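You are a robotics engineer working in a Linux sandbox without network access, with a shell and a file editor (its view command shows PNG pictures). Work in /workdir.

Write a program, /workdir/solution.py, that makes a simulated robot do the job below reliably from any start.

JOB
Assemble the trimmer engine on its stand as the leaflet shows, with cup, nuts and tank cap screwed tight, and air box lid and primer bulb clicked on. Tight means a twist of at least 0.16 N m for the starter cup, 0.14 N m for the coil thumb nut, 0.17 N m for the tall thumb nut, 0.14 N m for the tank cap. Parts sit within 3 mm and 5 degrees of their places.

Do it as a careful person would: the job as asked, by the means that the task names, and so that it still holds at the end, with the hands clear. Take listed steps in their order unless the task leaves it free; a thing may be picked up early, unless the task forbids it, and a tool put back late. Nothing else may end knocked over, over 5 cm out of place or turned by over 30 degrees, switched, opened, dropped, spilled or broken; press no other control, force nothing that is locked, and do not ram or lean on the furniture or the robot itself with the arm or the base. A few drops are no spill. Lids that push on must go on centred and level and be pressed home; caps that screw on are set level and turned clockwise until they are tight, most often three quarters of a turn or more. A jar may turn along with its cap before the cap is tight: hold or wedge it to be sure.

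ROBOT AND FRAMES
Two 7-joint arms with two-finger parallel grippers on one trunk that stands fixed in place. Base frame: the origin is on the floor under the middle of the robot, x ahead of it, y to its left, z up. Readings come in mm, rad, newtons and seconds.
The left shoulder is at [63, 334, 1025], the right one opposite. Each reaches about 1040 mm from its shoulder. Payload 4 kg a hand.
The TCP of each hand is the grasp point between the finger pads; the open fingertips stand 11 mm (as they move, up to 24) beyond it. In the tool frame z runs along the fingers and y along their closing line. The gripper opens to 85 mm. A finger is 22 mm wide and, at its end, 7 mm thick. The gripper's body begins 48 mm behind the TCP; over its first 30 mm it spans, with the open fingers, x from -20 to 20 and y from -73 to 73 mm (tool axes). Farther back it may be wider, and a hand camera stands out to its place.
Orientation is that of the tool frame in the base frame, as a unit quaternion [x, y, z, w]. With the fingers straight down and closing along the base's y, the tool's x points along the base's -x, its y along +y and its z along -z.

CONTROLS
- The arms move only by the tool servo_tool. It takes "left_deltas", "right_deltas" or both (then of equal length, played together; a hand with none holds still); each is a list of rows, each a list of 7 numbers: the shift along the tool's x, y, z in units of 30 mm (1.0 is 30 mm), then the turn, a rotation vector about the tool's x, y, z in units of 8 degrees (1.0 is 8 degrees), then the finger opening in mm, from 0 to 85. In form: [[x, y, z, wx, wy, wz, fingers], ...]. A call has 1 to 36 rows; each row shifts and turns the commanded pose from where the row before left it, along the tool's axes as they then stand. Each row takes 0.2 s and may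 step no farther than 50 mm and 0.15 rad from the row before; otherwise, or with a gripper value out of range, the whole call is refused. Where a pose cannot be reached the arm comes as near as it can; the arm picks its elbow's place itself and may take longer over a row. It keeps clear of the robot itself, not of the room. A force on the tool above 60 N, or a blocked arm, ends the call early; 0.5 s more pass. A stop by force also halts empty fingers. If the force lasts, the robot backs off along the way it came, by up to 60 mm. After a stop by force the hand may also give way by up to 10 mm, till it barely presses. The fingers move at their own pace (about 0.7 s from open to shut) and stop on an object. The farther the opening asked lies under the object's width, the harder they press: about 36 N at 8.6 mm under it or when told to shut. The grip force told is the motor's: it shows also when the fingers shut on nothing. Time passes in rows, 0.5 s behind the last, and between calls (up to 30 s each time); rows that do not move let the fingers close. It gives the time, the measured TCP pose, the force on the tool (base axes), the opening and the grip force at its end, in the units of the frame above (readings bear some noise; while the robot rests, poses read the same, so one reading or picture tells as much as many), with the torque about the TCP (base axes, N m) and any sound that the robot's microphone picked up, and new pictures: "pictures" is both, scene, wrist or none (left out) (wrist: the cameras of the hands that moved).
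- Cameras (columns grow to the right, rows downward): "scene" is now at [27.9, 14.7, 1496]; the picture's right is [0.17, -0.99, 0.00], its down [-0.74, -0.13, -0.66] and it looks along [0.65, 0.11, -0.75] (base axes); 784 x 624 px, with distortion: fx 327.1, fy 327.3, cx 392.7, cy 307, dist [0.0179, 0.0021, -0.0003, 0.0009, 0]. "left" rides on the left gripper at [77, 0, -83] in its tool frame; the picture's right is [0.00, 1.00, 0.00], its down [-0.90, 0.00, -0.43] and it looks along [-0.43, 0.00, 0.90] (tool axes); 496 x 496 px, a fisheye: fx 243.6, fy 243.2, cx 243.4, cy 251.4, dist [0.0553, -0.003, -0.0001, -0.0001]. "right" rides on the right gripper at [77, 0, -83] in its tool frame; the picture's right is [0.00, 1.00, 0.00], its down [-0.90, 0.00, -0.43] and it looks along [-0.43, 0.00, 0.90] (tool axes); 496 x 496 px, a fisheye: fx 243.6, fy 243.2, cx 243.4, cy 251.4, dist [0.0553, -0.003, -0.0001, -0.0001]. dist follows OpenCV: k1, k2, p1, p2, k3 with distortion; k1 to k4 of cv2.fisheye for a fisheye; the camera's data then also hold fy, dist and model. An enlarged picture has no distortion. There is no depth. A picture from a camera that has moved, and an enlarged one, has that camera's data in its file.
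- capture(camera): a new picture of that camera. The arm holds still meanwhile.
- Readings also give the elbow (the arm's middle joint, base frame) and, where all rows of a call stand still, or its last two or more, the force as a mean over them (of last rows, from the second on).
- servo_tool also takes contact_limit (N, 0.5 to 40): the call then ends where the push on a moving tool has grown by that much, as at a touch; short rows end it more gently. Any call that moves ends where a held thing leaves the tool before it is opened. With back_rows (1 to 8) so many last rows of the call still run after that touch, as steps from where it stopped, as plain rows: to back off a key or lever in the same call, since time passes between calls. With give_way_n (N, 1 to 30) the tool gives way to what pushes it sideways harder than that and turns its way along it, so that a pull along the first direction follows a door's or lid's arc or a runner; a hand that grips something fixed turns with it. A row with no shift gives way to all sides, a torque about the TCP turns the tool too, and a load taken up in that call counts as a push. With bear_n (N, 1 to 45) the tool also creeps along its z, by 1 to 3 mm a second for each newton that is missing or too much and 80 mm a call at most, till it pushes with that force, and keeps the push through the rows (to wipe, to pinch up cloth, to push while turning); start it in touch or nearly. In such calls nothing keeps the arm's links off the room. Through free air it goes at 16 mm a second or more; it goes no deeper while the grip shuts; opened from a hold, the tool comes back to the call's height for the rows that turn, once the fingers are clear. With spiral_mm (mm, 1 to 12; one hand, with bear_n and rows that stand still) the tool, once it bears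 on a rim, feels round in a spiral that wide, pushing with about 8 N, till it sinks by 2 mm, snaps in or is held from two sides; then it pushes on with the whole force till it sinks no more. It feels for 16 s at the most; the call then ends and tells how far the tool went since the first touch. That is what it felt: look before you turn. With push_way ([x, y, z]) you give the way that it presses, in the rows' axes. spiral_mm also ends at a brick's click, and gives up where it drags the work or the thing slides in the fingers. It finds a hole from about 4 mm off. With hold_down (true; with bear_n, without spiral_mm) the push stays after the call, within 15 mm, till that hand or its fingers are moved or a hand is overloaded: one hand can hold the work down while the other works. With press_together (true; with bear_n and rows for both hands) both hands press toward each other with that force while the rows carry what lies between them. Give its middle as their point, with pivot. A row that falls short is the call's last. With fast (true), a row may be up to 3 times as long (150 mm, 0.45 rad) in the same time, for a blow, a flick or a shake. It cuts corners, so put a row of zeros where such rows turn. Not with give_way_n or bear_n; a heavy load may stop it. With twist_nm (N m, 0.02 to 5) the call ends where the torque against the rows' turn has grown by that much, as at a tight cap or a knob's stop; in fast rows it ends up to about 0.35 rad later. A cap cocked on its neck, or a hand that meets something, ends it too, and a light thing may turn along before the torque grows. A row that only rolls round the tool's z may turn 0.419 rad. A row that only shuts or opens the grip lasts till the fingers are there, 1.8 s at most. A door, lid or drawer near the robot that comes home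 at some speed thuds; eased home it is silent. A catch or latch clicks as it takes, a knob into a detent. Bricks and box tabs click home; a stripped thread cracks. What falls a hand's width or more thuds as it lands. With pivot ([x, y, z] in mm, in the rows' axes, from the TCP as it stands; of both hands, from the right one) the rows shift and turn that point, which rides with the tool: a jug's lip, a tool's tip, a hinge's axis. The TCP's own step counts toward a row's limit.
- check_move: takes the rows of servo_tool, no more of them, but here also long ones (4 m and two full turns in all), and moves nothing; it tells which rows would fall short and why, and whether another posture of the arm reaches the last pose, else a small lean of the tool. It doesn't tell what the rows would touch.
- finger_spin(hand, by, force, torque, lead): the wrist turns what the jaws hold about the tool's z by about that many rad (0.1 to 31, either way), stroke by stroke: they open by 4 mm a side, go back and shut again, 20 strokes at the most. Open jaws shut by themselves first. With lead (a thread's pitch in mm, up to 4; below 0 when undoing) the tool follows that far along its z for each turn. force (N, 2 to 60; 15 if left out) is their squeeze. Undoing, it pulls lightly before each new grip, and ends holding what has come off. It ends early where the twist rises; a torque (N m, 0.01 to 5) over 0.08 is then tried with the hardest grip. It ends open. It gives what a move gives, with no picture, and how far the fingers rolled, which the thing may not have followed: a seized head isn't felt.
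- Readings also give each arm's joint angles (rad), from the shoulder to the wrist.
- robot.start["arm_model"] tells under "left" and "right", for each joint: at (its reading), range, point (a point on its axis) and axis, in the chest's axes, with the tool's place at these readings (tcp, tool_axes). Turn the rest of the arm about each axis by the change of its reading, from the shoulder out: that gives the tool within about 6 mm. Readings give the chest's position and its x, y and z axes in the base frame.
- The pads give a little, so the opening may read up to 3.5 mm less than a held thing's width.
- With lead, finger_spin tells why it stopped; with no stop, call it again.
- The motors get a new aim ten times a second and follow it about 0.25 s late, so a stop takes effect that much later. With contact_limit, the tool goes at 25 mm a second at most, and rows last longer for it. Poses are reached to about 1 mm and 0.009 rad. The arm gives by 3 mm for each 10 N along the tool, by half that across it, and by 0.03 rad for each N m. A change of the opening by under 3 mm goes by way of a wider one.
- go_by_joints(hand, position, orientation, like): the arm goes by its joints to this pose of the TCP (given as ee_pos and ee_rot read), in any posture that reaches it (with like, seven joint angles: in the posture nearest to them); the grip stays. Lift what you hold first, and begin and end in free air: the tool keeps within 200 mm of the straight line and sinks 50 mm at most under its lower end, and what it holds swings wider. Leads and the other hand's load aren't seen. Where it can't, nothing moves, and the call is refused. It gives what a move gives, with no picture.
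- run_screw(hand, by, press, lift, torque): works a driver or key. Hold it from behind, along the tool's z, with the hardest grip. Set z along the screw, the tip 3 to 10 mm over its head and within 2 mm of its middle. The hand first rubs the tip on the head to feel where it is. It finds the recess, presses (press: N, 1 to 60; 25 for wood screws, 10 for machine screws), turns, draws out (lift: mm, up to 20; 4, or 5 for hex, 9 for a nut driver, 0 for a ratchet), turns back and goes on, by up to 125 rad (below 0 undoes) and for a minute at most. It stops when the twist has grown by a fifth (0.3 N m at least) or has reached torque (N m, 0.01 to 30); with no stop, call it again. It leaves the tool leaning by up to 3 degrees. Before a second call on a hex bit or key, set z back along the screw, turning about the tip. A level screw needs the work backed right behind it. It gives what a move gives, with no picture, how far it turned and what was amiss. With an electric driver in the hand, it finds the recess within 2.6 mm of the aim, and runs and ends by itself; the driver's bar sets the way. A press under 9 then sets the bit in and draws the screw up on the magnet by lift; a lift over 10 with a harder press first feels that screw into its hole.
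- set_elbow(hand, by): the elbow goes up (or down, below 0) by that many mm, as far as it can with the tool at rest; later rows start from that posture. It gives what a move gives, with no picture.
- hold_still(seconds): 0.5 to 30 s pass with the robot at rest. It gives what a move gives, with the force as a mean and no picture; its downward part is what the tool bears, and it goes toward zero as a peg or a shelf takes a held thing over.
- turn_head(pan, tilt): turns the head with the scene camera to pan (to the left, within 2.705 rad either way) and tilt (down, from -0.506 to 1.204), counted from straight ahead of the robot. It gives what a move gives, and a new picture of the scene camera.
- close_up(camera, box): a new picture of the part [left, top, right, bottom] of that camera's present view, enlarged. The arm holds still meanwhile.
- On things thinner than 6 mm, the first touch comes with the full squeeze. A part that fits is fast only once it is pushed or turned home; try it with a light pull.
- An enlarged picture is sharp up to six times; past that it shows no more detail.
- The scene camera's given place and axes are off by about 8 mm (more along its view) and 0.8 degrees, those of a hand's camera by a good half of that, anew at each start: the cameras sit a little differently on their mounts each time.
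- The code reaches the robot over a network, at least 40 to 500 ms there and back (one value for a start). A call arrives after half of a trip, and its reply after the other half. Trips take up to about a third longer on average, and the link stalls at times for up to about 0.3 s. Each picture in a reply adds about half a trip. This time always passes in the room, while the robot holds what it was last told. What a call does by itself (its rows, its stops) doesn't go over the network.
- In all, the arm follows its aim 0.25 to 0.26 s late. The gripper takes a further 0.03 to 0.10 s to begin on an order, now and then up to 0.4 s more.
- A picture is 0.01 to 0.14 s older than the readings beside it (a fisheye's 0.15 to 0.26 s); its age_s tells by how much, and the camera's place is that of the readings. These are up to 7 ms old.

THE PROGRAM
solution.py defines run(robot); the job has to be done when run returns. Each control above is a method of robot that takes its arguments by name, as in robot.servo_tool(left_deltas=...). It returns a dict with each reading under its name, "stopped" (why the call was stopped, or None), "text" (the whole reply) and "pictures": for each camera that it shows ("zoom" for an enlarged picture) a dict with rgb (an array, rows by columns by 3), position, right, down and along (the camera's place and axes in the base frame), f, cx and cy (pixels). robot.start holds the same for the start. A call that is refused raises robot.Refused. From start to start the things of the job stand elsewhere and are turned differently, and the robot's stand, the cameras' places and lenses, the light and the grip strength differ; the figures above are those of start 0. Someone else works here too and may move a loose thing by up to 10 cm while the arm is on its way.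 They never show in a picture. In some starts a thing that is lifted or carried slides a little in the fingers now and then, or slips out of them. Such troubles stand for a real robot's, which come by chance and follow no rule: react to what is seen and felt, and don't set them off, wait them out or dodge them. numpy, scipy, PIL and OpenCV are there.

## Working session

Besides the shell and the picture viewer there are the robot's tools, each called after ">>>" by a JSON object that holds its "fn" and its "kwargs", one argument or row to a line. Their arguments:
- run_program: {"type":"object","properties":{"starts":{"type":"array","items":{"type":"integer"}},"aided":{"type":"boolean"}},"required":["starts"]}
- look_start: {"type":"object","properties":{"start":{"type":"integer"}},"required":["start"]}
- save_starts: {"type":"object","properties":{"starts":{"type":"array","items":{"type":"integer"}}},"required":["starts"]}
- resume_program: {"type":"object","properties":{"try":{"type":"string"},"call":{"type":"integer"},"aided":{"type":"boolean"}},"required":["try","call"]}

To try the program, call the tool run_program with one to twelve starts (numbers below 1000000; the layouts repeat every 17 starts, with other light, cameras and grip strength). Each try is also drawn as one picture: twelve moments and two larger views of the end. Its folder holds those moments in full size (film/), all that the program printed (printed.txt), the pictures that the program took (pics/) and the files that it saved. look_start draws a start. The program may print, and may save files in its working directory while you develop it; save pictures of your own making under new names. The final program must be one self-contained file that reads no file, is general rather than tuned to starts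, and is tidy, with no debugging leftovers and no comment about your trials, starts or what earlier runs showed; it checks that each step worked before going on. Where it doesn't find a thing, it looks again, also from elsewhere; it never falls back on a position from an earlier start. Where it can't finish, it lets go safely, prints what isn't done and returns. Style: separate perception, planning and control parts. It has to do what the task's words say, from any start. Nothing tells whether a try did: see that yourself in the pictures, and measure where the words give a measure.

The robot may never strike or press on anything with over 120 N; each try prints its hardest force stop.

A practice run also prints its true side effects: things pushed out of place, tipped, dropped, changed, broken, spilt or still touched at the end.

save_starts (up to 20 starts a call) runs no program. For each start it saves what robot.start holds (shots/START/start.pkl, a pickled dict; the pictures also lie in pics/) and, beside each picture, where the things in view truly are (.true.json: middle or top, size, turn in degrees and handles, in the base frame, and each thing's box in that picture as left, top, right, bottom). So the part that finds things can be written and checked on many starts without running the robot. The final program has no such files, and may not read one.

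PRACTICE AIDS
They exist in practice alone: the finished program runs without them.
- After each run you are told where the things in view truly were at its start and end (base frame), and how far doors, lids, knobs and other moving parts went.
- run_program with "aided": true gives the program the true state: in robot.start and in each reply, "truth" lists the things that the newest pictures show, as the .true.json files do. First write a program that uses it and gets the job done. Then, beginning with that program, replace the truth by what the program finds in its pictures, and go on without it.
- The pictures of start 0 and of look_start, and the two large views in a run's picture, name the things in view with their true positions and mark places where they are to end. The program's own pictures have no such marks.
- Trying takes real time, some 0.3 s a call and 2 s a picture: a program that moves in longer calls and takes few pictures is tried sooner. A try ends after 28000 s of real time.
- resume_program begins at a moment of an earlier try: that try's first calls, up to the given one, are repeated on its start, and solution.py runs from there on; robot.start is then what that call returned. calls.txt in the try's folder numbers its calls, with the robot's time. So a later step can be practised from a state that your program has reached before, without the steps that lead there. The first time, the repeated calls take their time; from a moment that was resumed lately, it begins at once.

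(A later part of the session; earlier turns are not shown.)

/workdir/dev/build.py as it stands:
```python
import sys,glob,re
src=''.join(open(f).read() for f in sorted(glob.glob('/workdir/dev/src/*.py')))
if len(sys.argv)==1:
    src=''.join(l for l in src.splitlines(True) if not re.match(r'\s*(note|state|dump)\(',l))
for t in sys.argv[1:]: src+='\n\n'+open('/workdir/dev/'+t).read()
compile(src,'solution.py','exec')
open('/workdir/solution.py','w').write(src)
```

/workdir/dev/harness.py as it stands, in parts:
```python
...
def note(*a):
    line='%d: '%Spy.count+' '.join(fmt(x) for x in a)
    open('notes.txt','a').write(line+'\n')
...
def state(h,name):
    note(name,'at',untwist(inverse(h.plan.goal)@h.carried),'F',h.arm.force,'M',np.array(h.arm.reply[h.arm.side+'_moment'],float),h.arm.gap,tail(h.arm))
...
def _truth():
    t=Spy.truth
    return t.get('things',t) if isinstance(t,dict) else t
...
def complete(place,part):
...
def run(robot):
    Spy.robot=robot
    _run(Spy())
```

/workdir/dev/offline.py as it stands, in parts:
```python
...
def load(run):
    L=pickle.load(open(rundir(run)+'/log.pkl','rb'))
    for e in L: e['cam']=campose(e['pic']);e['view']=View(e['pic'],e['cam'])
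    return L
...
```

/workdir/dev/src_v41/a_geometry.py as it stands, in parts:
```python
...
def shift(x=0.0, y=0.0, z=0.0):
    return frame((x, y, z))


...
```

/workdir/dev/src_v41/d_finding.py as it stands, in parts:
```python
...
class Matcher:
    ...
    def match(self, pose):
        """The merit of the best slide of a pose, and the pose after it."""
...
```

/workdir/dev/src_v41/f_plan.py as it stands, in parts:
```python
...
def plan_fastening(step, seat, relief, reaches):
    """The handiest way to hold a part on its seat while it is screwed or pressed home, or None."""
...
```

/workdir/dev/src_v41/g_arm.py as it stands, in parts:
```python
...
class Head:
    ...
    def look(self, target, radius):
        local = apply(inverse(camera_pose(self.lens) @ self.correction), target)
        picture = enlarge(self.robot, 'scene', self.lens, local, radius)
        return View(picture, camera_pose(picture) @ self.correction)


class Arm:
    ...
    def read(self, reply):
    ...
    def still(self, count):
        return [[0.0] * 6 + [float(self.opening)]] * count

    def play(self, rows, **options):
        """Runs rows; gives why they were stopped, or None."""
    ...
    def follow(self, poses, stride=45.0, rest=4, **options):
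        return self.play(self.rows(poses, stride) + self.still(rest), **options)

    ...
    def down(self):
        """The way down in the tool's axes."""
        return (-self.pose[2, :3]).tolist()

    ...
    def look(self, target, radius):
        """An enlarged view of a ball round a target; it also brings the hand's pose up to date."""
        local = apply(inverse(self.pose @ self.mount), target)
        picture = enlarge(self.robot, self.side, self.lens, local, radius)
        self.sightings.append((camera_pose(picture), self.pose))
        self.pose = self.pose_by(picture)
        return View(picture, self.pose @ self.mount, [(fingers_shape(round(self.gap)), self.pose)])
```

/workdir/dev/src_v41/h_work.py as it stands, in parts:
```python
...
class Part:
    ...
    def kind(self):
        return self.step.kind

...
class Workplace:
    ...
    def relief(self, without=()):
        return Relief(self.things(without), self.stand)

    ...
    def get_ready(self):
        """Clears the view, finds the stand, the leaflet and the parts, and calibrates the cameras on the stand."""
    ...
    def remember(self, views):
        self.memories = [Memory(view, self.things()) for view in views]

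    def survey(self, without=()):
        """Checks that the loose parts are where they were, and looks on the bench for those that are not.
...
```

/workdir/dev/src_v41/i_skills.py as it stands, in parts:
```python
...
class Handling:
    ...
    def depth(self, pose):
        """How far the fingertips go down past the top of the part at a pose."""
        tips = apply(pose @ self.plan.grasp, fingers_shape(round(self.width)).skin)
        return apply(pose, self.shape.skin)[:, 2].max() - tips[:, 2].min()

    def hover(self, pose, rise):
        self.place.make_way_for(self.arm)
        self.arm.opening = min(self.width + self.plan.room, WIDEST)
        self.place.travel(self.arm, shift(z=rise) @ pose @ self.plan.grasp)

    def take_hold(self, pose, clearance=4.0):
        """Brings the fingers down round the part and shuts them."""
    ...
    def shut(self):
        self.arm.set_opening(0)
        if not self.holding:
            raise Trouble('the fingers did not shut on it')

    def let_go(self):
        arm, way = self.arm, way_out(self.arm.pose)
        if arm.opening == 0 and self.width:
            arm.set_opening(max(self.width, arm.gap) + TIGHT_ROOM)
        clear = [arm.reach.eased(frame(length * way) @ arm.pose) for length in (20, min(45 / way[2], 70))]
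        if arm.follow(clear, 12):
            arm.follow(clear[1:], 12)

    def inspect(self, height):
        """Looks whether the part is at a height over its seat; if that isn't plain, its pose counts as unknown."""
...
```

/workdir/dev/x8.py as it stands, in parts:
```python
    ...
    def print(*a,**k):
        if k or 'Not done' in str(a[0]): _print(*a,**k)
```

>>> {"fn": "run_program", "kwargs": {
  "starts": [59,58,57,56],
  "aided": true
}}

```text
start 59: the program ran to its end; ended at 226 s after 101 calls; force stops 0; side effects: none; picture: runs/042_start59/film.png
truly, at the start (base frame, mm): finned flywheel middle [570.0, 332.0, 754.0], turned -77.0 degrees; coil spacer middle [598.0, 167.0, 745.0], turned -82.0 degrees; coil spacer middle [558.0, -1.0, 745.0], turned -104.0 degrees; ignition coil middle [541.0, -115.0, 749.0], turned -70.0 degrees; fan cover middle [737.0, 358.0, 771.0], turned -97.0 degrees; pull starter middle [790.0, -174.0, 756.0], turned -86.0 degrees; pleated filter middle [683.0, -164.0, 749.0], turned -79.0 degrees; tank mount middle [572.0, 428.0, 749.0], turned -97.0 degrees; tank mount middle [642.0, 569.0, 749.0], turned -59.0 degrees; fuel tank middle [758.0, 510.0, 773.0], turned -116.0 degrees; starter cup middle [552.0, 228.0, 748.0], turned -78.0 degrees; coil thumb nut middle [609.0, -82.0, 751.0], turned -74.0 degrees; coil thumb nut middle [552.0, 42.0, 751.0], turned -65.0 degrees; tall thumb nut middle [744.0, -306.0, 752.0], turned -111.0 degrees; tall thumb nut middle [809.0, -333.0, 752.0], turned -98.0 degrees; air box lid middle [628.0, -246.0, 750.0], turned -118.0 degrees
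truly, at the end (base frame, mm): finned flywheel middle [570.0, 332.0, 754.0], turned -77.0 degrees; coil spacer middle [598.0, 167.0, 745.0], turned -82.0 degrees; coil spacer middle [558.0, -1.0, 745.0], turned -104.0 degrees; ignition coil middle [541.0, -115.0, 749.0], turned -70.0 degrees; fan cover middle [737.0, 358.0, 771.0], turned -97.0 degrees; pull starter middle [790.0, -174.0, 756.0], turned -86.0 degrees; pleated filter middle [761.0, -16.0, 795.0], turned -90.0 degrees; tank mount middle [572.0, 428.0, 749.0], turned -97.0 degrees; tank mount middle [642.0, 569.0, 749.0], turned -59.0 degrees; fuel tank middle [758.0, 510.0, 773.0], turned -116.0 degrees; starter cup middle [552.0, 228.0, 748.0], turned -78.0 degrees; coil thumb nut middle [609.0, -82.0, 751.0], turned -74.0 degrees; coil thumb nut middle [552.0, 42.0, 751.0], turned -65.0 degrees; tall thumb nut middle [744.0, -306.0, 752.0], turned -111.0 degrees; tall thumb nut middle [809.0, -333.0, 752.0], turned -98.0 degrees; air box lid middle [761.0, -16.0, 799.0], turned -90.0 degrees
Not done: flywheel, starter cup, coil spacer, coil spacer, ignition coil, coil thumb nut, coil thumb nut, primer bulb, tank mount, tank mount, fuel tank, tank cap, fan cover, pull starter, tall thumb nut, tall thumb nut

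start 58: the program ran to its end; ended at 198 s after 91 calls; force stops 0; side effects: none; picture: runs/042_start58/film.png
truly, at the start (base frame, mm): finned flywheel middle [601.0, 343.0, 754.0], turned -124.0 degrees; coil spacer middle [618.0, 59.0, 745.0], turned -56.0 degrees; coil spacer middle [573.0, 70.0, 745.0], turned -61.0 degrees; ignition coil middle [561.0, -79.0, 749.0], turned -66.0 degrees; fan cover middle [765.0, 340.0, 771.0], turned -94.0 degrees; pull starter middle [870.0, -149.0, 756.0], turned -82.0 degrees; pleated filter middle [651.0, -156.0, 749.0], turned -116.0 degrees; tank mount middle [612.0, 481.0, 749.0], turned -73.0 degrees; tank mount middle [545.0, 476.0, 749.0], turned -87.0 degrees; fuel tank middle [899.0, 517.0, 773.0], turned -62.0 degrees; starter cup middle [531.0, 234.0, 748.0], turned -80.0 degrees; coil thumb nut middle [547.0, 32.0, 751.0], turned -89.0 degrees; coil thumb nut middle [520.0, 115.0, 751.0], turned -75.0 degrees; tall thumb nut middle [758.0, -213.0, 752.0], turned -97.0 degrees; tall thumb nut middle [696.0, -336.0, 752.0], turned -115.0 degrees; air box lid middle [684.0, -239.0, 750.0], turned -96.0 degrees
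truly, at the end (base frame, mm): finned flywheel middle [601.0, 343.0, 754.0], turned -124.0 degrees; coil spacer middle [618.0, 59.0, 745.0], turned -56.0 degrees; coil spacer middle [573.0, 70.0, 745.0], turned -61.0 degrees; ignition coil middle [561.0, -79.0, 749.0], turned -66.0 degrees; fan cover middle [765.0, 340.0, 771.0], turned -94.0 degrees; pull starter middle [870.0, -149.0, 756.0], turned -82.0 degrees; pleated filter middle [761.0, -16.0, 795.0], turned -90.0 degrees; tank mount middle [612.0, 481.0, 749.0], turned -73.0 degrees; tank mount middle [545.0, 476.0, 749.0], turned -87.0 degrees; fuel tank middle [899.0, 517.0, 773.0], turned -62.0 degrees; starter cup middle [531.0, 234.0, 748.0], turned -80.0 degrees; coil thumb nut middle [547.0, 32.0, 751.0], turned -89.0 degrees; coil thumb nut middle [520.0, 115.0, 751.0], turned -75.0 degrees; tall thumb nut middle [758.0, -213.0, 752.0], turned -97.0 degrees; tall thumb nut middle [696.0, -336.0, 752.0], turned -115.0 degrees; air box lid middle [761.0, -16.0, 799.0], turned -89.0 degrees
Not done: flywheel, starter cup, coil spacer, coil spacer, ignition coil, coil thumb nut, coil thumb nut, primer bulb, tank mount, tank mount, fuel tank, tank cap, fan cover, pull starter, tall thumb nut, tall thumb nut

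start 57: the program ran to its end; ended at 290 s after 131 calls; force stops 0; side effects: none; picture: runs/042_start57/film.png
truly, at the start (base frame, mm): finned flywheel middle [579.0, 346.0, 754.0], turned -107.0 degrees; coil spacer middle [610.0, 48.0, 745.0], turned -114.0 degrees; coil spacer middle [546.0, 91.0, 745.0], turned -78.0 degrees; ignition coil middle [571.0, -88.0, 749.0], turned -102.0 degrees; fan cover middle [766.0, 357.0, 771.0], turned -72.0 degrees; pull starter middle [820.0, -161.0, 756.0], turned -74.0 degrees; pleated filter middle [703.0, -88.0, 749.0], turned -89.0 degrees; tank mount middle [640.0, 432.0, 749.0], turned -84.0 degrees; tank mount middle [526.0, 478.0, 749.0], turned -86.0 degrees; fuel tank middle [862.0, 539.0, 773.0], turned -115.0 degrees; starter cup middle [569.0, 231.0, 748.0], turned -93.0 degrees; coil thumb nut middle [549.0, 28.0, 751.0], turned -93.0 degrees; coil thumb nut middle [599.0, -8.0, 751.0], turned -95.0 degrees; tall thumb nut middle [709.0, -270.0, 752.0], turned -99.0 degrees; tall thumb nut middle [776.0, -294.0, 752.0], turned -91.0 degrees; air box lid middle [636.0, -254.0, 750.0], turned -85.0 degrees
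truly, at the end (base frame, mm): finned flywheel middle [579.0, 346.0, 754.0], turned -107.0 degrees; coil spacer middle [610.0, 48.0, 745.0], turned -114.0 degrees; coil spacer middle [546.0, 91.0, 745.0], turned -78.0 degrees; ignition coil middle [571.0, -88.0, 749.0], turned -102.0 degrees; fan cover middle [766.0, 357.0, 771.0], turned -72.0 degrees; pull starter middle [820.0, -161.0, 756.0], turned -74.0 degrees; pleated filter middle [761.0, -16.0, 795.0], turned -90.0 degrees; tank mount middle [640.0, 432.0, 749.0], turned -84.0 degrees; tank mount middle [526.0, 478.0, 749.0], turned -86.0 degrees; fuel tank middle [862.0, 539.0, 773.0], turned -115.0 degrees; starter cup middle [569.0, 231.0, 748.0], turned -93.0 degrees; coil thumb nut middle [549.0, 28.0, 751.0], turned -93.0 degrees; coil thumb nut middle [599.0, -8.0, 751.0], turned -95.0 degrees; tall thumb nut middle [709.0, -270.0, 752.0], turned -99.0 degrees; tall thumb nut middle [776.0, -294.0, 752.0], turned -91.0 degrees; air box lid middle [761.0, -16.0, 799.0], turned -90.0 degrees
air filter: it strays from its pin
Not done: flywheel, starter cup, coil spacer, coil spacer, ignition coil, coil thumb nut, coil thumb nut, primer bulb, tank mount, tank mount, fuel tank, tank cap, fan cover, pull starter, tall thumb nut, tall thumb nut

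start 56: the program ran to its end; ended at 313 s after 137 calls; force stops 0; side effects: none; picture: runs/042_start56/film.png
truly, at the start (base frame, mm): finned flywheel middle [573.0, 345.0, 754.0], turned -94.0 degrees; coil spacer middle [600.0, 258.0, 745.0], turned -56.0 degrees; coil spacer middle [607.0, -9.0, 745.0], turned -97.0 degrees; ignition coil middle [579.0, -98.0, 749.0], turned -85.0 degrees; fan cover middle [747.0, 350.0, 771.0], turned -93.0 degrees; pull starter middle [861.0, -146.0, 756.0], turned -89.0 degrees; pleated filter middle [730.0, -94.0, 749.0], turned -85.0 degrees; tank mount middle [539.0, 429.0, 749.0], turned -111.0 degrees; tank mount middle [624.0, 557.0, 749.0], turned -96.0 degrees; fuel tank middle [745.0, 496.0, 773.0], turned -77.0 degrees; starter cup middle [538.0, 250.0, 748.0], turned -88.0 degrees; coil thumb nut middle [612.0, 116.0, 751.0], turned -115.0 degrees; coil thumb nut middle [522.0, 118.0, 751.0], turned -74.0 degrees; tall thumb nut middle [764.0, -228.0, 752.0], turned -84.0 degrees; tall thumb nut middle [919.0, -284.0, 752.0], turned -115.0 degrees; air box lid middle [636.0, -203.0, 750.0], turned -102.0 degrees
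truly, at the end (base frame, mm): finned flywheel middle [573.0, 345.0, 754.0], turned -94.0 degrees; coil spacer middle [600.0, 258.0, 745.0], turned -56.0 degrees; coil spacer middle [607.0, -9.0, 745.0], turned -97.0 degrees; ignition coil middle [579.0, -98.0, 749.0], turned -85.0 degrees; fan cover middle [747.0, 350.0, 771.0], turned -93.0 degrees; pull starter middle [861.0, -146.0, 756.0], turned -89.0 degrees; pleated filter middle [761.0, -16.0, 795.0], turned -90.0 degrees; tank mount middle [539.0, 429.0, 749.0], turned -111.0 degrees; tank mount middle [624.0, 557.0, 749.0], turned -96.0 degrees; fuel tank middle [745.0, 496.0, 773.0], turned -77.0 degrees; starter cup middle [538.0, 250.0, 748.0], turned -88.0 degrees; coil thumb nut middle [612.0, 116.0, 751.0], turned -115.0 degrees; coil thumb nut middle [522.0, 118.0, 751.0], turned -74.0 degrees; tall thumb nut middle [764.0, -228.0, 752.0], turned -84.0 degrees; tall thumb nut middle [919.0, -284.0, 752.0], turned -115.0 degrees; air box lid middle [761.0, -16.0, 800.0], turned -90.0 degrees
air box lid: it is not where it was
air box lid: it strays from its pin
Not done: flywheel, starter cup, coil spacer, coil spacer, ignition coil, coil thumb nut, coil thumb nut, primer bulb, tank mount, tank mount, fuel tank, tank cap, fan cover, pull starter, tall thumb nut, tall thumb nut
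```

```bash
cd /workdir/dev && python3 build.py; for s in 57 56 59; do echo == $s; grep -vE "travelled|   stand" ../runs/042_start$s/notes.txt | cut -c1-260; done
```

```text
== 57
26: calibrated left [-0.34 -0.38 6.3 0.24 0.20 -0.25] [694.9 99.9 739.4] 0.05 0.84
45: calibrated right [4.2 -4.9 1.4 -0.28 -0.53 0.52] [695.0 100.0 739.7] -0.13 0.91
51: survey []
51: #### 8 air filter Placing right tilt 16 16 grip 42 to [761.0 -16.0 786.0] 0 from [703.0 -88.0 740.0] 0
53: seen [-0.21 0.41] 1.00
55: down [-0.41 -0.43 0.20] 
57: seen [0.27 -0.24] 0.99
57: gripped 42.00 38.60 [0.46 0.09 -0.58 -0.08 -0.06 0.05] bias [-0.13 0.01 0.16 0.01 -0.59 0.03]
59: hold [-0.01 -0.00 0.01 0.01 0.04 -0.01] 1.00 42.00
61: hold [-0.08 0.05 0.31 0.05 0.44 -0.05] 0.99 42.00
64: aimed at [0.36 -0.93 10.8 0.03 0.07 0.10] F [0.00 -0.03 0.10] M [-0.01 -0.02 0.04] 42.00 
65: lowered at [2.7 -0.36 7.3 0.16 -0.61 0.00] F [0.20 0.00 -0.20] M [0.02 0.02 0.00] 42.00 stopped in row 5 (right hand): the force on the tool changed by as much as was asked; 's line, as far along as the tool got
66: SPIRAL at [6.6 0.88 6.6 0.37 -1.8 0.15] F [-0.63 2.0 7.7] M [-0.29 -0.10 -0.01] 42.00 
69: set down at [-57.8 -71.5 -46.1 0.11 0.19 1.2] F [-0.24 -0.44 3.3] M [-0.03 0.07 0.04] 42.00 
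71: TROUBLE it strays from its pin
71: FIND air filter
75: survey []
81:    truth [([704, -88, 749], 0)]
81: tried [703.0 -88.0 748.0] 0.98 exp 1.00 news 0.03 [703.3 -87.9 748.5] 0
81: FOUND [703.0 -88.0 749.0] 0 27s
81: UPSET [] [('pleated filter', [704.0, -88.0, 749.0], 0), ('air box lid', [636.0, -254.0, 750.0], 0)]
81: #### 8 air filter Placing right tilt 16 16 grip 42 to [761.0 -16.0 786.0] 0 from [703.0 -88.0 740.0] 0
83: seen [-0.04 0.31] 1.00
85: down [1.2 0.53 0.50] 
87: seen [0.05 0.78] 1.00
87: gripped 42.10 39.20 [1.2 -0.17 -0.67 -0.20 -0.07 -0.06] bias [-0.21 0.01 0.18 -0.06 -0.76 0.07]
89: hold [-0.02 -0.01 0.04 0.01 0.05 -0.02] 1.00 42.10
91: hold [-0.09 0.01 0.30 0.03 0.35 -0.02] 0.97 42.10
93: aimed at [0.54 -0.24 10.7 0.03 -0.20 -0.06] F [0.04 0.34 0.07] M [-0.01 0.02 0.02] 42.10 
94: lowered at [0.44 -1.0 7.0 0.03 -0.20 -0.06] F [-0.80 -0.90 0.10] M [0.03 0.01 0.01] 42.10 stopped in row 4 (right hand): the force on the tool changed by as much as was asked; 's line, as far along as the tool got
95: SPIRAL at [0.54 -0.47 -0.48 0.17 -0.20 0.15] F [-1.0 -1.7 5.3] M [-0.01 -0.03 -0.02] 42.10 stopped in row 2 (right hand): it sank and bears again, or is held from two sides; the commanded pose is now the measured one
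98: inspected [0.25 -0.30 0.44 0.24 0.10 0.17] [0.98 0.98 0.98 0.48]
102: survey []
102: #### 9 air box lid Placing right tilt 16 16 grip 55.50 to [761.0 -16.0 789.0] 0 from [635.0 -254.0 740.0] 0
104: seen [0.31 0.02] 0.99
106: down [0.70 0.03 -1.4] 
108: seen [-0.16 0.08] 0.98
108: gripped 55.70 38.40 [-0.90 0.19 1.0 0.12 0.04 -0.12] bias [-0.13 0.01 0.26 0.08 0.08 0.01]
110: hold [0.04 -0.00 -0.05 -0.01 -0.10 -0.01] 0.98 55.70
112: aimed at [0.22 -0.35 17.9 0.01 0.05 -0.09] F [0.27 -0.23 -0.22] M [0.01 -0.02 -0.02] 55.70 
113: lowered at [0.31 0.79 9.9 -0.11 0.05 -0.11] F [-0.10 -0.50 1.2] M [-0.01 -0.01 0.02] 55.70 stopped in row 6 (right hand): the force on the tool changed by as much as was asked; 's line, as far along as the tool got
114: SPIRAL at [-0.71 -1.3 5.4 0.32 -1.3 0.18] F [-1.9 -2.4 7.5] M [-0.07 -0.19 -0.01] 55.70 
115: SPIRAL at [-2.5 -1.8 0.99 -0.19 0.98 -0.35] F [0.75 0.00 7.9] M [0.01 -0.01 0.01] 55.70 stopped in row 2 (right hand): it sank and bears again, or is held from two sides; the commanded pose is now the measured one
118: inspected [-0.03 0.32 1.2 -0.39 0.08 -0.37] [0.99 0.99 0.99 0.52]
118: UPSET [] [('pleated filter', [761.0, -16.0, 795.0], 0), ('air box lid', [761.0, -16.0, 800.0], 0)]
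118: #### 9 air box lid Pressing right tilt 16 16 grip 55.50 to [761.0 -16.0 789.0] 0 from [761.0 -16.0 789.0] 0
121: down [-0.67 1.4 0.05] 
123: pressed at [-0.23 0.49 0.86 -0.23 -0.10 0.01] F [-2.3 -1.7 5.8] M [-0.10 0.08 -0.08] 55.30 
124: pressed at [-0.72 -0.01 0.16 -0.23 -0.10 0.01] F [-5.2 -3.7 12.3] M [-0.23 0.29 0.01] 55.30 heard: snap
127: inspected [0.07 0.11 0.19 -0.34 -0.03 -0.04] [0.99 0.99 0.49 0.42]
131: survey []
== 56
26: calibrated left [-4.1 3.6 5.6 -0.36 0.37 -0.14] [694.7 100.4 738.6] 0.13 0.92
45: calibrated right [-5.0 -2.5 1.9 -0.17 0.87 0.14] [694.6 100.5 739.7] -0.09 0.93
50: survey []
50: #### 8 air filter Placing right tilt 20 20 grip 42 to [761.0 -16.0 785.0] 0 from [730.0 -94.0 739.0] 0
52: seen [-0.21 -0.05] 1.00
54: down [0.28 -0.60 -0.20] 
56: seen [0.31 -0.31] 0.90
56: gripped 41.90 35.30 [-0.34 0.25 -0.74 -0.13 -0.10 -0.18] bias [-0.10 -0.01 0.78 -0.01 -1.0 0.02]
58: hold [0.03 -0.00 0.00 0.04 0.14 -0.03] 1.00 41.90
60: hold [0.02 0.00 0.01 0.02 0.13 -0.01] 1.00 41.90
62: aimed at [0.49 -0.41 11.6 -0.17 -0.38 0.03] F [0.03 0.17 -0.23] M [0.00 0.04 -0.04] 41.90 
63: lowered at [0.45 -0.13 -0.39 -0.07 -0.49 0.16] F [-1.0 -0.41 2.5] M [0.03 0.04 0.05] 41.90 
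66: inspected [0.02 -0.02 0.77 0.00 0.37 0.12] [0.97 0.96 0.96 0.96]
70: survey []
70: #### 9 air box lid Placing right tilt 16 16 grip 55.50 to [761.0 -16.0 788.0] 0 from [636.0 -202.0 739.0] 0
72: seen [-1.6 -0.43] 0.10
73: TROUBLE it is not where it was
73: FIND air box lid
77: survey []
83:    truth [([575, -179, 750], 0)]
83: tried [575.0 -177.0 746.0] 0.98 exp 1.00 news 0.95 [574.7 -178.4 749.4] 0
83: FOUND [575.0 -178.0 749.0] 0 29s
83: #### 9 air box lid Placing left tilt 20 20 grip 55.50 to [761.0 -16.0 788.0] 0 from [575.0 -178.0 739.0] 0
86: seen [-0.31 -0.06] 0.98
88: down [2.4 -0.62 -0.92] 
90: seen [-0.03 -0.33] 0.97
90: gripped 55.50 36.00 [-1.7 0.11 0.59 -0.05 -0.41 0.21] bias [0.26 0.02 -0.65 -0.04 -0.54 -0.01]
92: hold [-0.03 -0.02 0.02 0.00 -0.04 0.01] 1.00 55.50
94: aimed at [-0.04 -0.45 17.4 -0.24 -0.33 -0.08] F [-0.01 0.07 -0.15] M [0.02 0.00 -0.02] 55.50 
95: lowered at [0.31 -2.0 9.6 -0.58 -0.44 -0.14] F [-0.30 0.10 1.0] M [0.00 0.03 0.00] 55.50 stopped in row 6 (left hand): the force on the tool changed by as much as was asked; 's line, as far along as the tool got
96: SPIRAL at [-0.52 -6.1 3.9 0.78 -0.56 0.10] F [-1.3 0.83 7.0] M [0.01 0.00 -0.01] 55.50 stopped in row 2 (left hand): it sank and bears again, or is held from two sides; the commanded pose is now the measured one
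99: set down at [-184.8 -163.5 -49.3 -0.25 -0.37 -14.2] F [0.19 -0.21 2.2] M [-0.11 -0.07 -0.01] 55.50 
101: TROUBLE it strays from its pin
101: FIND air box lid
105: survey []
111:    truth [([577, -176, 750], 0)]
111: tried [577.0 -173.0 747.0] 0.94 exp 1.00 news 0.94 [576.5 -175.4 749.4] 0
111: FOUND [576.0 -175.0 749.0] 0 30s
117: UPSET [] [('pleated filter', [761.0, -16.0, 795.0], 0), ('air box lid', [577.0, -176.0, 750.0], 0)]
117: #### 9 air box lid Placing left tilt 20 20 grip 55.50 to [761.0 -16.0 788.0] 0 from [576.0 -175.0 739.0] 0
120: seen [-0.21 0.08] 0.98
122: down [0.19 -1.4 -0.22] 
124: seen [0.03 -1.2] 0.96
124: gripped 55.60 35.80 [0.02 0.19 0.11 0.00 -0.05 -0.08] bias [0.18 0.07 -0.60 -0.02 0.02 0.04]
126: hold [-0.00 -0.00 0.00 -0.01 -0.04 0.02] 0.99 55.60
128: hold [0.00 0.01 -0.02 0.07 -0.06 0.00] 0.99 55.60
129: aimed at [-0.08 -0.07 18.5 0.00 -0.20 -0.10] F [0.06 -0.09 -0.38] M [0.00 -0.02 -0.03] 55.60 
130: lowered at [0.22 -0.53 1.2 -0.13 -0.20 -0.01] F [-0.09 -0.18 2.5] M [-0.02 0.00 -0.01] 55.60 
133: inspected [-0.22 -0.32 0.80 0.23 0.01 -0.00] [0.99 0.99 1.00 0.65]
137: survey []
== 59
26: calibrated left [-0.44 5.2 1.2 -0.18 -0.09 0.29] [695.6 99.5 740.3] 0.10 0.93
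45: calibrated right [-0.16 5.7 -1.7 -0.24 -0.31 -0.03] [695.5 99.4 739.6] 0.15 0.92
51: survey []
51: #### 8 air filter Placing right tilt 16 16 grip 42 to [762.0 -16.0 786.0] 0 from [684.0 -165.0 740.0] 0
53: seen [-0.92 -0.19] 1.00
55: down [0.95 0.29 1.1] 
57: seen [0.60 -0.93] 0.99
57: gripped 41.70 24.90 [-1.3 -0.55 -1.2 0.27 0.19 0.23] bias [-0.10 0.00 -0.05 -0.04 -0.67 0.01]
59: hold [0.00 -0.00 -0.00 0.03 -0.04 -0.02] 1.00 41.70
61: hold [-0.01 0.01 0.15 0.04 0.23 0.01] 0.95 41.70
64: aimed at [0.72 -0.41 10.7 0.13 0.21 0.31] F [0.18 0.00 -0.05] M [0.03 -0.04 -0.01] 41.70 
65: lowered at [-0.27 0.09 6.9 0.13 -0.13 0.31] F [0.60 0.30 -0.20] M [0.01 0.06 0.00] 41.70 stopped in row 5 (right hand): the force on the tool changed by as much as was asked; 's line, as far along as the tool got
66: SPIRAL at [-1.1 -0.22 -0.71 -0.15 0.21 -0.19] F [-1.6 -0.72 5.5] M [-0.01 0.00 0.02] 41.70 stopped in row 2 (right hand): it sank and bears again, or is held from two sides; the commanded pose is now the measured one
69: inspected [-0.36 -0.39 0.01 0.53 -0.33 -0.32] [0.92 0.92 0.92 0.67]
73: survey []
73: #### 9 air box lid Placing right tilt 16 16 grip 55.50 to [762.0 -16.0 789.0] 0 from [629.0 -247.0 740.0] 0
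75: seen [-1.3 0.19] 0.99
77: down [-0.89 0.02 -0.09] 
79: seen [-0.43 -0.96] 0.96
79: gripped 55.60 24.90 [-0.56 0.61 -0.13 -0.05 -0.20 -0.01] bias [0.29 -0.02 -0.77 0.00 -0.26 0.03]
81: hold [-0.16 0.01 0.31 -0.03 0.43 0.00] 0.99 55.60
83: aimed at [0.54 -0.36 17.1 -0.12 -0.10 0.22] F [0.08 0.15 -0.32] M [-0.02 0.00 0.01] 55.60 
84: lowered at [-0.26 -1.2 9.8 -0.12 -0.10 0.22] F [-0.80 0.30 1.3] M [-0.07 0.01 0.01] 55.60 stopped in row 6 (right hand): the force on the tool changed by as much as was asked; 's line, as far along as the tool got
85: SPIRAL at [0.84 3.3 1.6 -0.07 0.59 -0.25] F [-1.3 -0.95 6.7] M [-0.01 0.03 0.01] 55.60 stopped in row 2 (right hand): it sank and bears again, or is held from two sides; the commanded pose is now the measured one
88: inspected [0.81 0.41 1.1 -0.11 0.30 -0.24] [0.99 0.99 0.99 0.99]
88: UPSET [] [('pleated filter', [761.0, -16.0, 795.0], 0), ('air box lid', [761.0, -16.0, 800.0], 0)]
88: #### 9 air box lid Pressing right tilt 16 16 grip 55.50 to [762.0 -16.0 789.0] 0 from [762.0 -16.0 789.0] 0
91: down [0.52 -0.78 -1.3] 
93: pressed at [0.88 0.35 0.34 -0.18 -0.32 0.31] F [-2.5 1.7 6.2] M [0.11 0.10 0.03] 55.80 
94: pressed at [0.88 0.37 -1.1 0.07 -0.33 0.23] F [-5.5 0.24 11.5] M [0.15 0.12 0.01] 55.80 heard: snap
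97: inspected [-0.44 -0.43 -0.19 0.19 -0.24 0.16] [0.99 0.99 0.98 0.40]
101: survey []
```

```bash
cd /workdir/runs/042_start56; grep -nE "^#|heard" calls.log | grep -B1 heard | cut -c1-250; ls; cat printed.txt; grep -n "clicks" /workdir/dev/src/*.py
```

```text
2102:#131 servo_tool {'left_deltas': '3 rows'}
2126:heard: snap
calls.log
calls.txt
film
film.png
fit0083.pkl
fit0111.pkl
notes.txt
pics
printed.txt
solution.py
v010.pkl
v016.pkl
v020.pkl
v026.pkl
v031.pkl
v035.pkl
v039.pkl
v045.pkl
v052.pkl
v056.pkl
v058.pkl
v060.pkl
v066.pkl
v072.pkl
v079.pkl
v081.pkl
v083.pkl
v086.pkl
v090.pkl
v092.pkl
v107.pkl
v109.pkl
v111.pkl
v113.pkl
v115.pkl
v117.pkl
v120.pkl
v124.pkl
v126.pkl
v128.pkl
v133.pkl
air box lid: it is not where it was
air box lid: it strays from its pin
Not done: flywheel, starter cup, coil spacer, coil spacer, ignition coil, coil thumb nut, coil thumb nut, primer bulb, tank mount, tank mount, fuel tank, tank cap, fan cover, pull starter, tall thumb nut, tall thumb nut
/workdir/dev/src/b_models.py:181:    to `rest` above it; from there it is screwed on its `thread`, or pressed until it `clicks`."""
/workdir/dev/src/b_models.py:187:    clicks: bool = False
/workdir/dev/src/b_models.py:196:    Step(BULB, (-4, -116, 46), 7, 1, clicks=True),
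/workdir/dev/src/b_models.py:198:    Step(LID, (66, -116, 49.2), 15, 1, clicks=True),
/workdir/dev/src/g_arm.py:74:        self.robot, self.side, self.clicks = robot, side, 0
/workdir/dev/src/g_arm.py:90:        self.clicks += any(word in reply.get('text', '').partition('heard:')[2] for word in ('snap', 'click'))
/workdir/dev/src/i_skills.py:36:        clicks = self.arm.clicks
/workdir/dev/src/i_skills.py:43:            if self.part.step.clicks and self.arm.clicks > clicks:
/workdir/dev/src/i_skills.py:287:    """Presses a part home until it clicks."""
/workdir/dev/src/i_skills.py:304:        arm, clicks = self.arm, self.arm.clicks
/workdir/dev/src/i_skills.py:306:            if arm.clicks == clicks:
/workdir/dev/src/i_skills.py:309:        return arm.clicks > clicks
/workdir/dev/src/i_skills.py:384:    if height_on_pin(part.kind, part.pose, seat) < step.rest + 2.8 and (step.thread or step.clicks) and not part.fast:
/workdir/dev/src/i_skills.py:401:    return seated and (part.fast or not (part.step.thread or part.step.clicks))
```

```bash
cd /workdir/runs/042_start56; awk '/^#129 /,/^#134 /' calls.log | grep -E "^#|left_ee_pos|left_wrist|left_finger|heard|time_s"; cd ..; python3 - <<'EOF'
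import glob,re
# every 'heard: snap' in dev logs with the call that gave it
for f in sorted(glob.glob('*/calls.log')):
    t=open(f).read().split('\n#')
    out=[]
    for k,c in enumerate(t):
        if 'heard:' in c and 'snap' in c.split('heard:')[1]:
            h=c.split('\n')[0]
            if 'bear_n' not in h: out.append(h[:90])
    if out: print(f,out)
EOF
```

```text
#129 servo_tool {'left_deltas': '4 rows'}
time_s: 298.3
left_ee_pos: [755.2, -15.8, 835.3]
left_wrist_force: [0.2, -0.6, 0.3]
left_finger_gap: 55.6
#130 servo_tool {'contact_limit': 8, 'left_deltas': '8 rows'}
time_s: 300.7
left_ee_pos: [755.5, -16.2, 818.0]
left_wrist_force: [0.4, -0.8, 3.1]
left_finger_gap: 55.6
#131 servo_tool {'left_deltas': '3 rows'}
time_s: 302.3
left_ee_pos: [755.5, -16.0, 816.0]
left_wrist_force: [0.4, 0.8, 0.1]
left_finger_gap: 62.7
heard: snap
#132 servo_tool {'left_deltas': '9 rows'}
time_s: 304.9
left_ee_pos: [755.1, -16.1, 860.4]
left_wrist_force: [0.5, 0.2, -0.1]
left_finger_gap: 62.7
#133 close_up {'camera': 'left', 'box': [165, 196, 328, 359]}
#134 servo_tool {'left_deltas': '27 rows'}
027_start19/calls.log ["1149 servo_tool {'right_deltas': '3 rows'}"]
027_start20/calls.log ["609 servo_tool {'right_deltas': '3 rows'}"]
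027_start21/calls.log ["770 servo_tool {'right_deltas': '3 rows'}"]
030_start30/calls.log ["367 servo_tool {'right_deltas': '3 rows'}", "481 servo_tool {'right_deltas': '8 rows', 'contact_limit': 8}"]
030_start32/calls.log ["624 servo_tool {'right_deltas': '8 rows', 'contact_limit': 8}"]
030_start37/calls.log ["358 servo_tool {'right_deltas': '3 rows'}"]
031_start18/calls.log ["409 servo_tool {'right_deltas': '3 rows'}"]
031_start38/calls.log ["540 servo_tool {'right_deltas': '3 rows'}"]
031_start39/calls.log ["717 servo_tool {'right_deltas': '3 rows'}"]
031_start41/calls.log ["348 servo_tool {'right_deltas': '3 rows'}", "531 servo_tool {'left_deltas': '7 rows', 'contact_limit': 8}"]
031_start42/calls.log ["467 servo_tool {'left_deltas': '3 rows'}"]
031_start43/calls.log ["615 servo_tool {'right_deltas': '3 rows'}", "812 servo_tool {'right_deltas': '7 rows', 'contact_limit': 8}"]
033_start51/calls.log ["441 servo_tool {'right_deltas': '3 rows'}"]
042_start56/calls.log ["131 servo_tool {'left_deltas': '3 rows'}"]
```

```bash
cd /workdir/runs/042_start56; ls film | head -30; ls pics | tail -12; f=$(ls pics/*.true.json 2>/dev/null | tail -1); [ -n "$f" ] && python3 -c "
import json,sys
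t=json.load(open('$f')); t=t.get('things',t) if isinstance(t,dict) else t
for x in t:
    if 'lid' in x['name'] or 'bulb' in x['name']: print(x)"; python3 -c "
import pickle
d=pickle.load(open('fit0111.pkl','rb')); print([x for x in d['truth'] if 'lid' in x['name']])"; tail -5 calls.txt | cut -c1-200; cat /workdir/dev/outcomes.py | head -30
```

```text
00_0s.png
01_18s.png
02_34s.png
03_54s.png
04_75s.png
05_98s.png
06_125s.png
07_154s.png
08_190s.png
09_228s.png
10_269s.png
11_313s.png
155_zoom.json
155_zoom.png
157_zoom.json
157_zoom.png
163_zoom.json
163_zoom.png
165_zoom.json
165_zoom.png
166_zoom.json
166_zoom.png
167_zoom.json
167_zoom.png
[{'name': 'air box lid', 'centre': [577.0, -176.0, 750.0], 'size': [56.0, 68.0, 20.0], 'yaw': -104.0, 'tilt': 0, 'foot_top_z': [740.0, 760.0]}]
133 305.2 s close_up
134 311.8 s servo_tool
135 312.1 s close_up
136 312.5 s close_up
137 312.9 s close_up
import glob,re,collections,sys
out=collections.defaultdict(list)
for f in sorted(glob.glob('/workdir/runs/*/notes.txt')):
    run=f.split('/')[3]; cur=None; pend=None
    for l in open(f):
        m=re.search(r'#### \d+ (.*?) (Placing|Carrying|Pushing|Screwing|Pressing)',l)
        if m: cur=m.group(1)
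        m=re.search(r'DROP .*\[(.*)\]',l)
        if m: pend='z%d'%float(m.group(1).split()[2])
        if 'TROUBLE' in l and 'left the tool' in l: pend='nat'
        m=re.search(r'truth \[\(\[(.*?)\], (\d+)',l)
        if m and pend: 
            p=[int(x) for x in m.group(1).split(',')]
            out[cur].append('%s:%s%s'%(pend,m.group(2),'F' if p[2]<700 else '')); pend=None
for k in ('flywheel','fuel tank','fan cover','pull starter'): print(k,' '.join(sorted(out[k])))
```

```bash
cd /workdir/runs; python3 - <<'EOF'
import glob,re,numpy as np
# inspected height of lid/bulb: unclicked, clicked while placing, clicked by pressing
res={}
for f in sorted(glob.glob('*/notes.txt')):
    try: t=open(f.replace('notes.txt','calls.log')).read().split('\n#')
    except: continue
    snaps=[int(c.lstrip('#').split()[0]) for c in t if 'heard:' in c and 'snap' in c.split('heard:')[1]]
    cur=None; prev=None
    for l in open(f):
        m=re.match(r'(\d+): #### \d+ (.*) (Placing|Pressing|Screwing|Carrying|Pushing) ',l)
        if m: cur=(int(m[1]),m[2],m[3])
        m=re.match(r'(\d+): inspected \[(\S+) (\S+) (\S+)',l)
        if m and cur and cur[1] in('air box lid','primer bulb'):
            sn=any(cur[0]<=s<=int(m[1]) for s in snaps)
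            res.setdefault((cur[1],cur[2],sn),[]).append(float(m[4]))
for k,v in sorted(res.items()): print(k,len(v),'median %.2f'%np.median(v),np.round(v,1)[-14:])
EOF
```

```text
('air box lid', 'Placing', False) 11 median 1.10 [1.  1.1 1.4 1.6 1.1 1.1 0.9 1.5 1.2 1.2 1.1]
('air box lid', 'Placing', True) 14 median 0.49 [ 1.2  1.2 -0.3  0.4 -0.1  0.7  1.3 -0.3  0.4  0.4  1.1  0.6  0.8 -0.3]
('air box lid', 'Pressing', True) 6 median -0.07 [-0.3  0.   0.4 -0.4  0.2 -0.2]
('primer bulb', 'Placing', False) 11 median 1.40 [ 1.2  1.8  0.9  1.9  1.4  0.6  0.8 -4.8  1.4  2.6  1.8]
('primer bulb', 'Placing', True) 11 median 1.60 [1.7 1.  2.  1.7 1.6 1.2 1.2 1.9 1.6 2.  1.6]
('primer bulb', 'Pressing', True) 5 median 0.45 [0.4 0.4 0.3 1.  1.4]
```

```bash
cd /workdir/dev && cat > x12.py <<'EOF'
def _z(k): return [(x['centre'][2],x['foot_top_z']) for x in _truth() if k in x['name']]
class Trying(Pressing):
    def work(self):
        seat=self.plan.goal; arm=self.arm; k=self.part.kind.name.split()[-1]
        self.hover(seat, self.depth(seat) + 12)
        self.look(seat); note('TRUE',_z(k))
        self.take_hold(shift(z=self.part.step.rest) @ seat, 6)
        self.shut(); arm.play(arm.still(3)); state(self,'shut')
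        for _ in range(3):
            arm.follow([shift(z=0.8)@arm.pose],1,rest=4); state(self,'pull')
            if arm.force[2]<-2.5: break
        self.look(seat); note('TRUE',_z(k))
        for force in (8,14,20):
            arm.play(arm.still(5), bear_n=force, push_way=arm.down()); state(self,'pressed')
        self.let_go(); self.inspect(0.0); note('TRUE',_z(k))
def assemble(place):
    place.get_ready()
    for k in (7,8,9):
        part=place.parts[k]
        complete(place,part)
        if part.step.clicks:
            Trying(place,part,plan_fastening(part.step,place.seat(part),place.relief(without=[part]),place.reaches)).run()
        with suppress(Trouble): place.remember(place.survey())
EOF
sed -n 60,200p src/g_arm.py; python3 build.py harness.py x12.py
```

```text
    def look_ahead(self):
        return self.look(apply(camera_pose(self.lens), (0, 0, 1000)), 530)

    def look(self, target, radius):
        local = apply(inverse(camera_pose(self.lens) @ self.correction), target)
        picture = enlarge(self.robot, 'scene', self.lens, local, radius)
        return View(picture, camera_pose(picture) @ self.correction)


class Arm:
    """One arm with its gripper and its camera."""

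    def __init__(self, robot, side):
        self.robot, self.side, self.clicks = robot, side, 0
        self.read(robot.start)
        joints = robot.start['arm_model'][side]['point']
        self.reach = Reach(np.add(robot.start['chest position'], (*joints[0][:2], joints[1][2])))
        self.lens = robot.start['pictures'][side]
        self.sightings = [(camera_pose(self.lens), self.pose)]
        self.mount = CAMERA_MOUNT
        self.opening = WIDEST

    def read(self, reply):
        side = self.side
        self.reply = reply
        self.pose = frame(reply[f'{side}_ee_pos'], Rotation.from_quat(reply[f'{side}_ee_rot']).as_matrix())
        self.gap = reply[f'{side}_finger_gap']
        self.joints = np.array(reply[f'{side}_joint angles'], float)
        self.force = np.array(reply.get(f'{side}_mean force', reply[f'{side}_wrist_force']), float)
        self.clicks += any(word in reply.get('text', '').partition('heard:')[2] for word in ('snap', 'click'))

    @property
    def position(self):
        return self.pose[:3, 3]

    def rows(self, poses, stride=45.0):
        """Rows of servo_tool that lead through poses from where the hand is."""
        rows, here = [], self.pose
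        for pose in poses:
            way = untwist(inverse(here) @ pose)
            count = math.ceil(max(np.linalg.norm(way[:3]) / stride, np.linalg.norm(way[3:]) / 8, 1e-6))
            for k in range(count):
                back = Rotation.from_rotvec(-np.radians(way[3:]) * k / count)
                rows.append([*(back.apply(way[:3]) / count / 30), *(way[3:] / count / 8), self.opening])
            here = pose
        return [[float(value) for value in row] for row in rows]

    def still(self, count):
        return [[0.0] * 6 + [float(self.opening)]] * count

    def play(self, rows, **options):
        """Runs rows; gives why they were stopped, or None."""
        for begin in range(0, len(rows), 36):
            options[f'{self.side}_deltas'] = rows[begin:begin + 36]
            self.read(order(self.robot, 'servo_tool', pictures='none', **options))
            if self.reply['stopped']:
                break
        return self.reply['stopped']

    def follow(self, poses, stride=45.0, rest=4, **options):
        return self.play(self.rows(poses, stride) + self.still(rest), **options)

    def home_in(self, pose, within=0.6, tries=3):
        """Goes to a nearby pose and corrects the small error with which moves end."""
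        for _ in range(tries):
            miss = untwist(inverse(pose) @ self.pose)
            if np.linalg.norm((self.position - pose[:3, 3])[:2]) < within and np.abs(miss).max() < 1.5:
                break
            askew = np.abs(miss[3:]).max() > 0.7
            self.follow([pose if askew else frame(pose[:3, 3], self.pose[:3, :3])], 12, rest=3)

    def down(self):
        """The way down in the tool's axes."""
        return (-self.pose[2, :3]).tolist()

    def set_opening(self, opening):
        self.opening = float(np.clip(opening, 0, WIDEST))
        self.play(self.still(3))

    def swing_to(self, pose):
        """Goes to a pose by the joints, into the plain posture with the elbow up."""
        sign = -1 if self.side == 'left' else 1
        shoulder, elbow, wrist = self.reach.bends(pose)
        like = (sign * self.reach.bearing(pose[:3, 3]), shoulder, 0, elbow, 0, wrist, sign * self.reach.roll(pose))
        try:
            self.read(order(self.robot, 'go_by_joints', hand=self.side, like=np.radians(like).tolist(),
                            position=pose[:3, 3].tolist(),
                            orientation=Rotation.from_matrix(pose[:3, :3]).as_quat().tolist()))
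        except Trouble:
            self.follow([self.reach.eased(between) for between in self.reach.between(self.pose, pose)])

    @property
    def contorted(self):
        """Whether the shoulder or the wrist has flipped toward its stops."""
        return self.joints[[1, 5]].min() < 0 or np.abs(self.joints[[0, 2, 4]]).max() > 2.0

    def raise_elbow(self):
        if abs(self.reach.swivel(self.pose, np.array(self.reply[f'{self.side}_elbow']))) > 20:
            self.read(order(self.robot, 'set_elbow', hand=self.side, by=300))

    def pose_by(self, picture):
        """The hand's pose by that of its camera, which is given more finely than the readings. The steady offsets
        between the two, one in the base's axes and one in the camera's, are fitted to all pictures so far."""
        axes = np.vstack([np.c_[np.eye(3), camera[:3, :3]] for camera, _ in self.sightings])
        misses = np.concatenate([(hand @ CAMERA_MOUNT - camera)[:3, 3] for camera, hand in self.sightings])
        offsets = np.linalg.solve(axes.T @ axes + 0.02 * np.eye(6), axes.T @ misses)
        return frame(offsets[:3]) @ camera_pose(picture) @ frame(offsets[3:]) @ inverse(CAMERA_MOUNT)

    def look(self, target, radius):
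        """An enlarged view of a ball round a target; it also brings the hand's pose up to date."""
        local = apply(inverse(self.pose @ self.mount), target)
        picture = enlarge(self.robot, self.side, self.lens, local, radius)
        self.sightings.append((camera_pose(picture), self.pose))
        self.pose = self.pose_by(picture)
        return View(picture, self.pose @ self.mount, [(fingers_shape(round(self.gap)), self.pose)])
```

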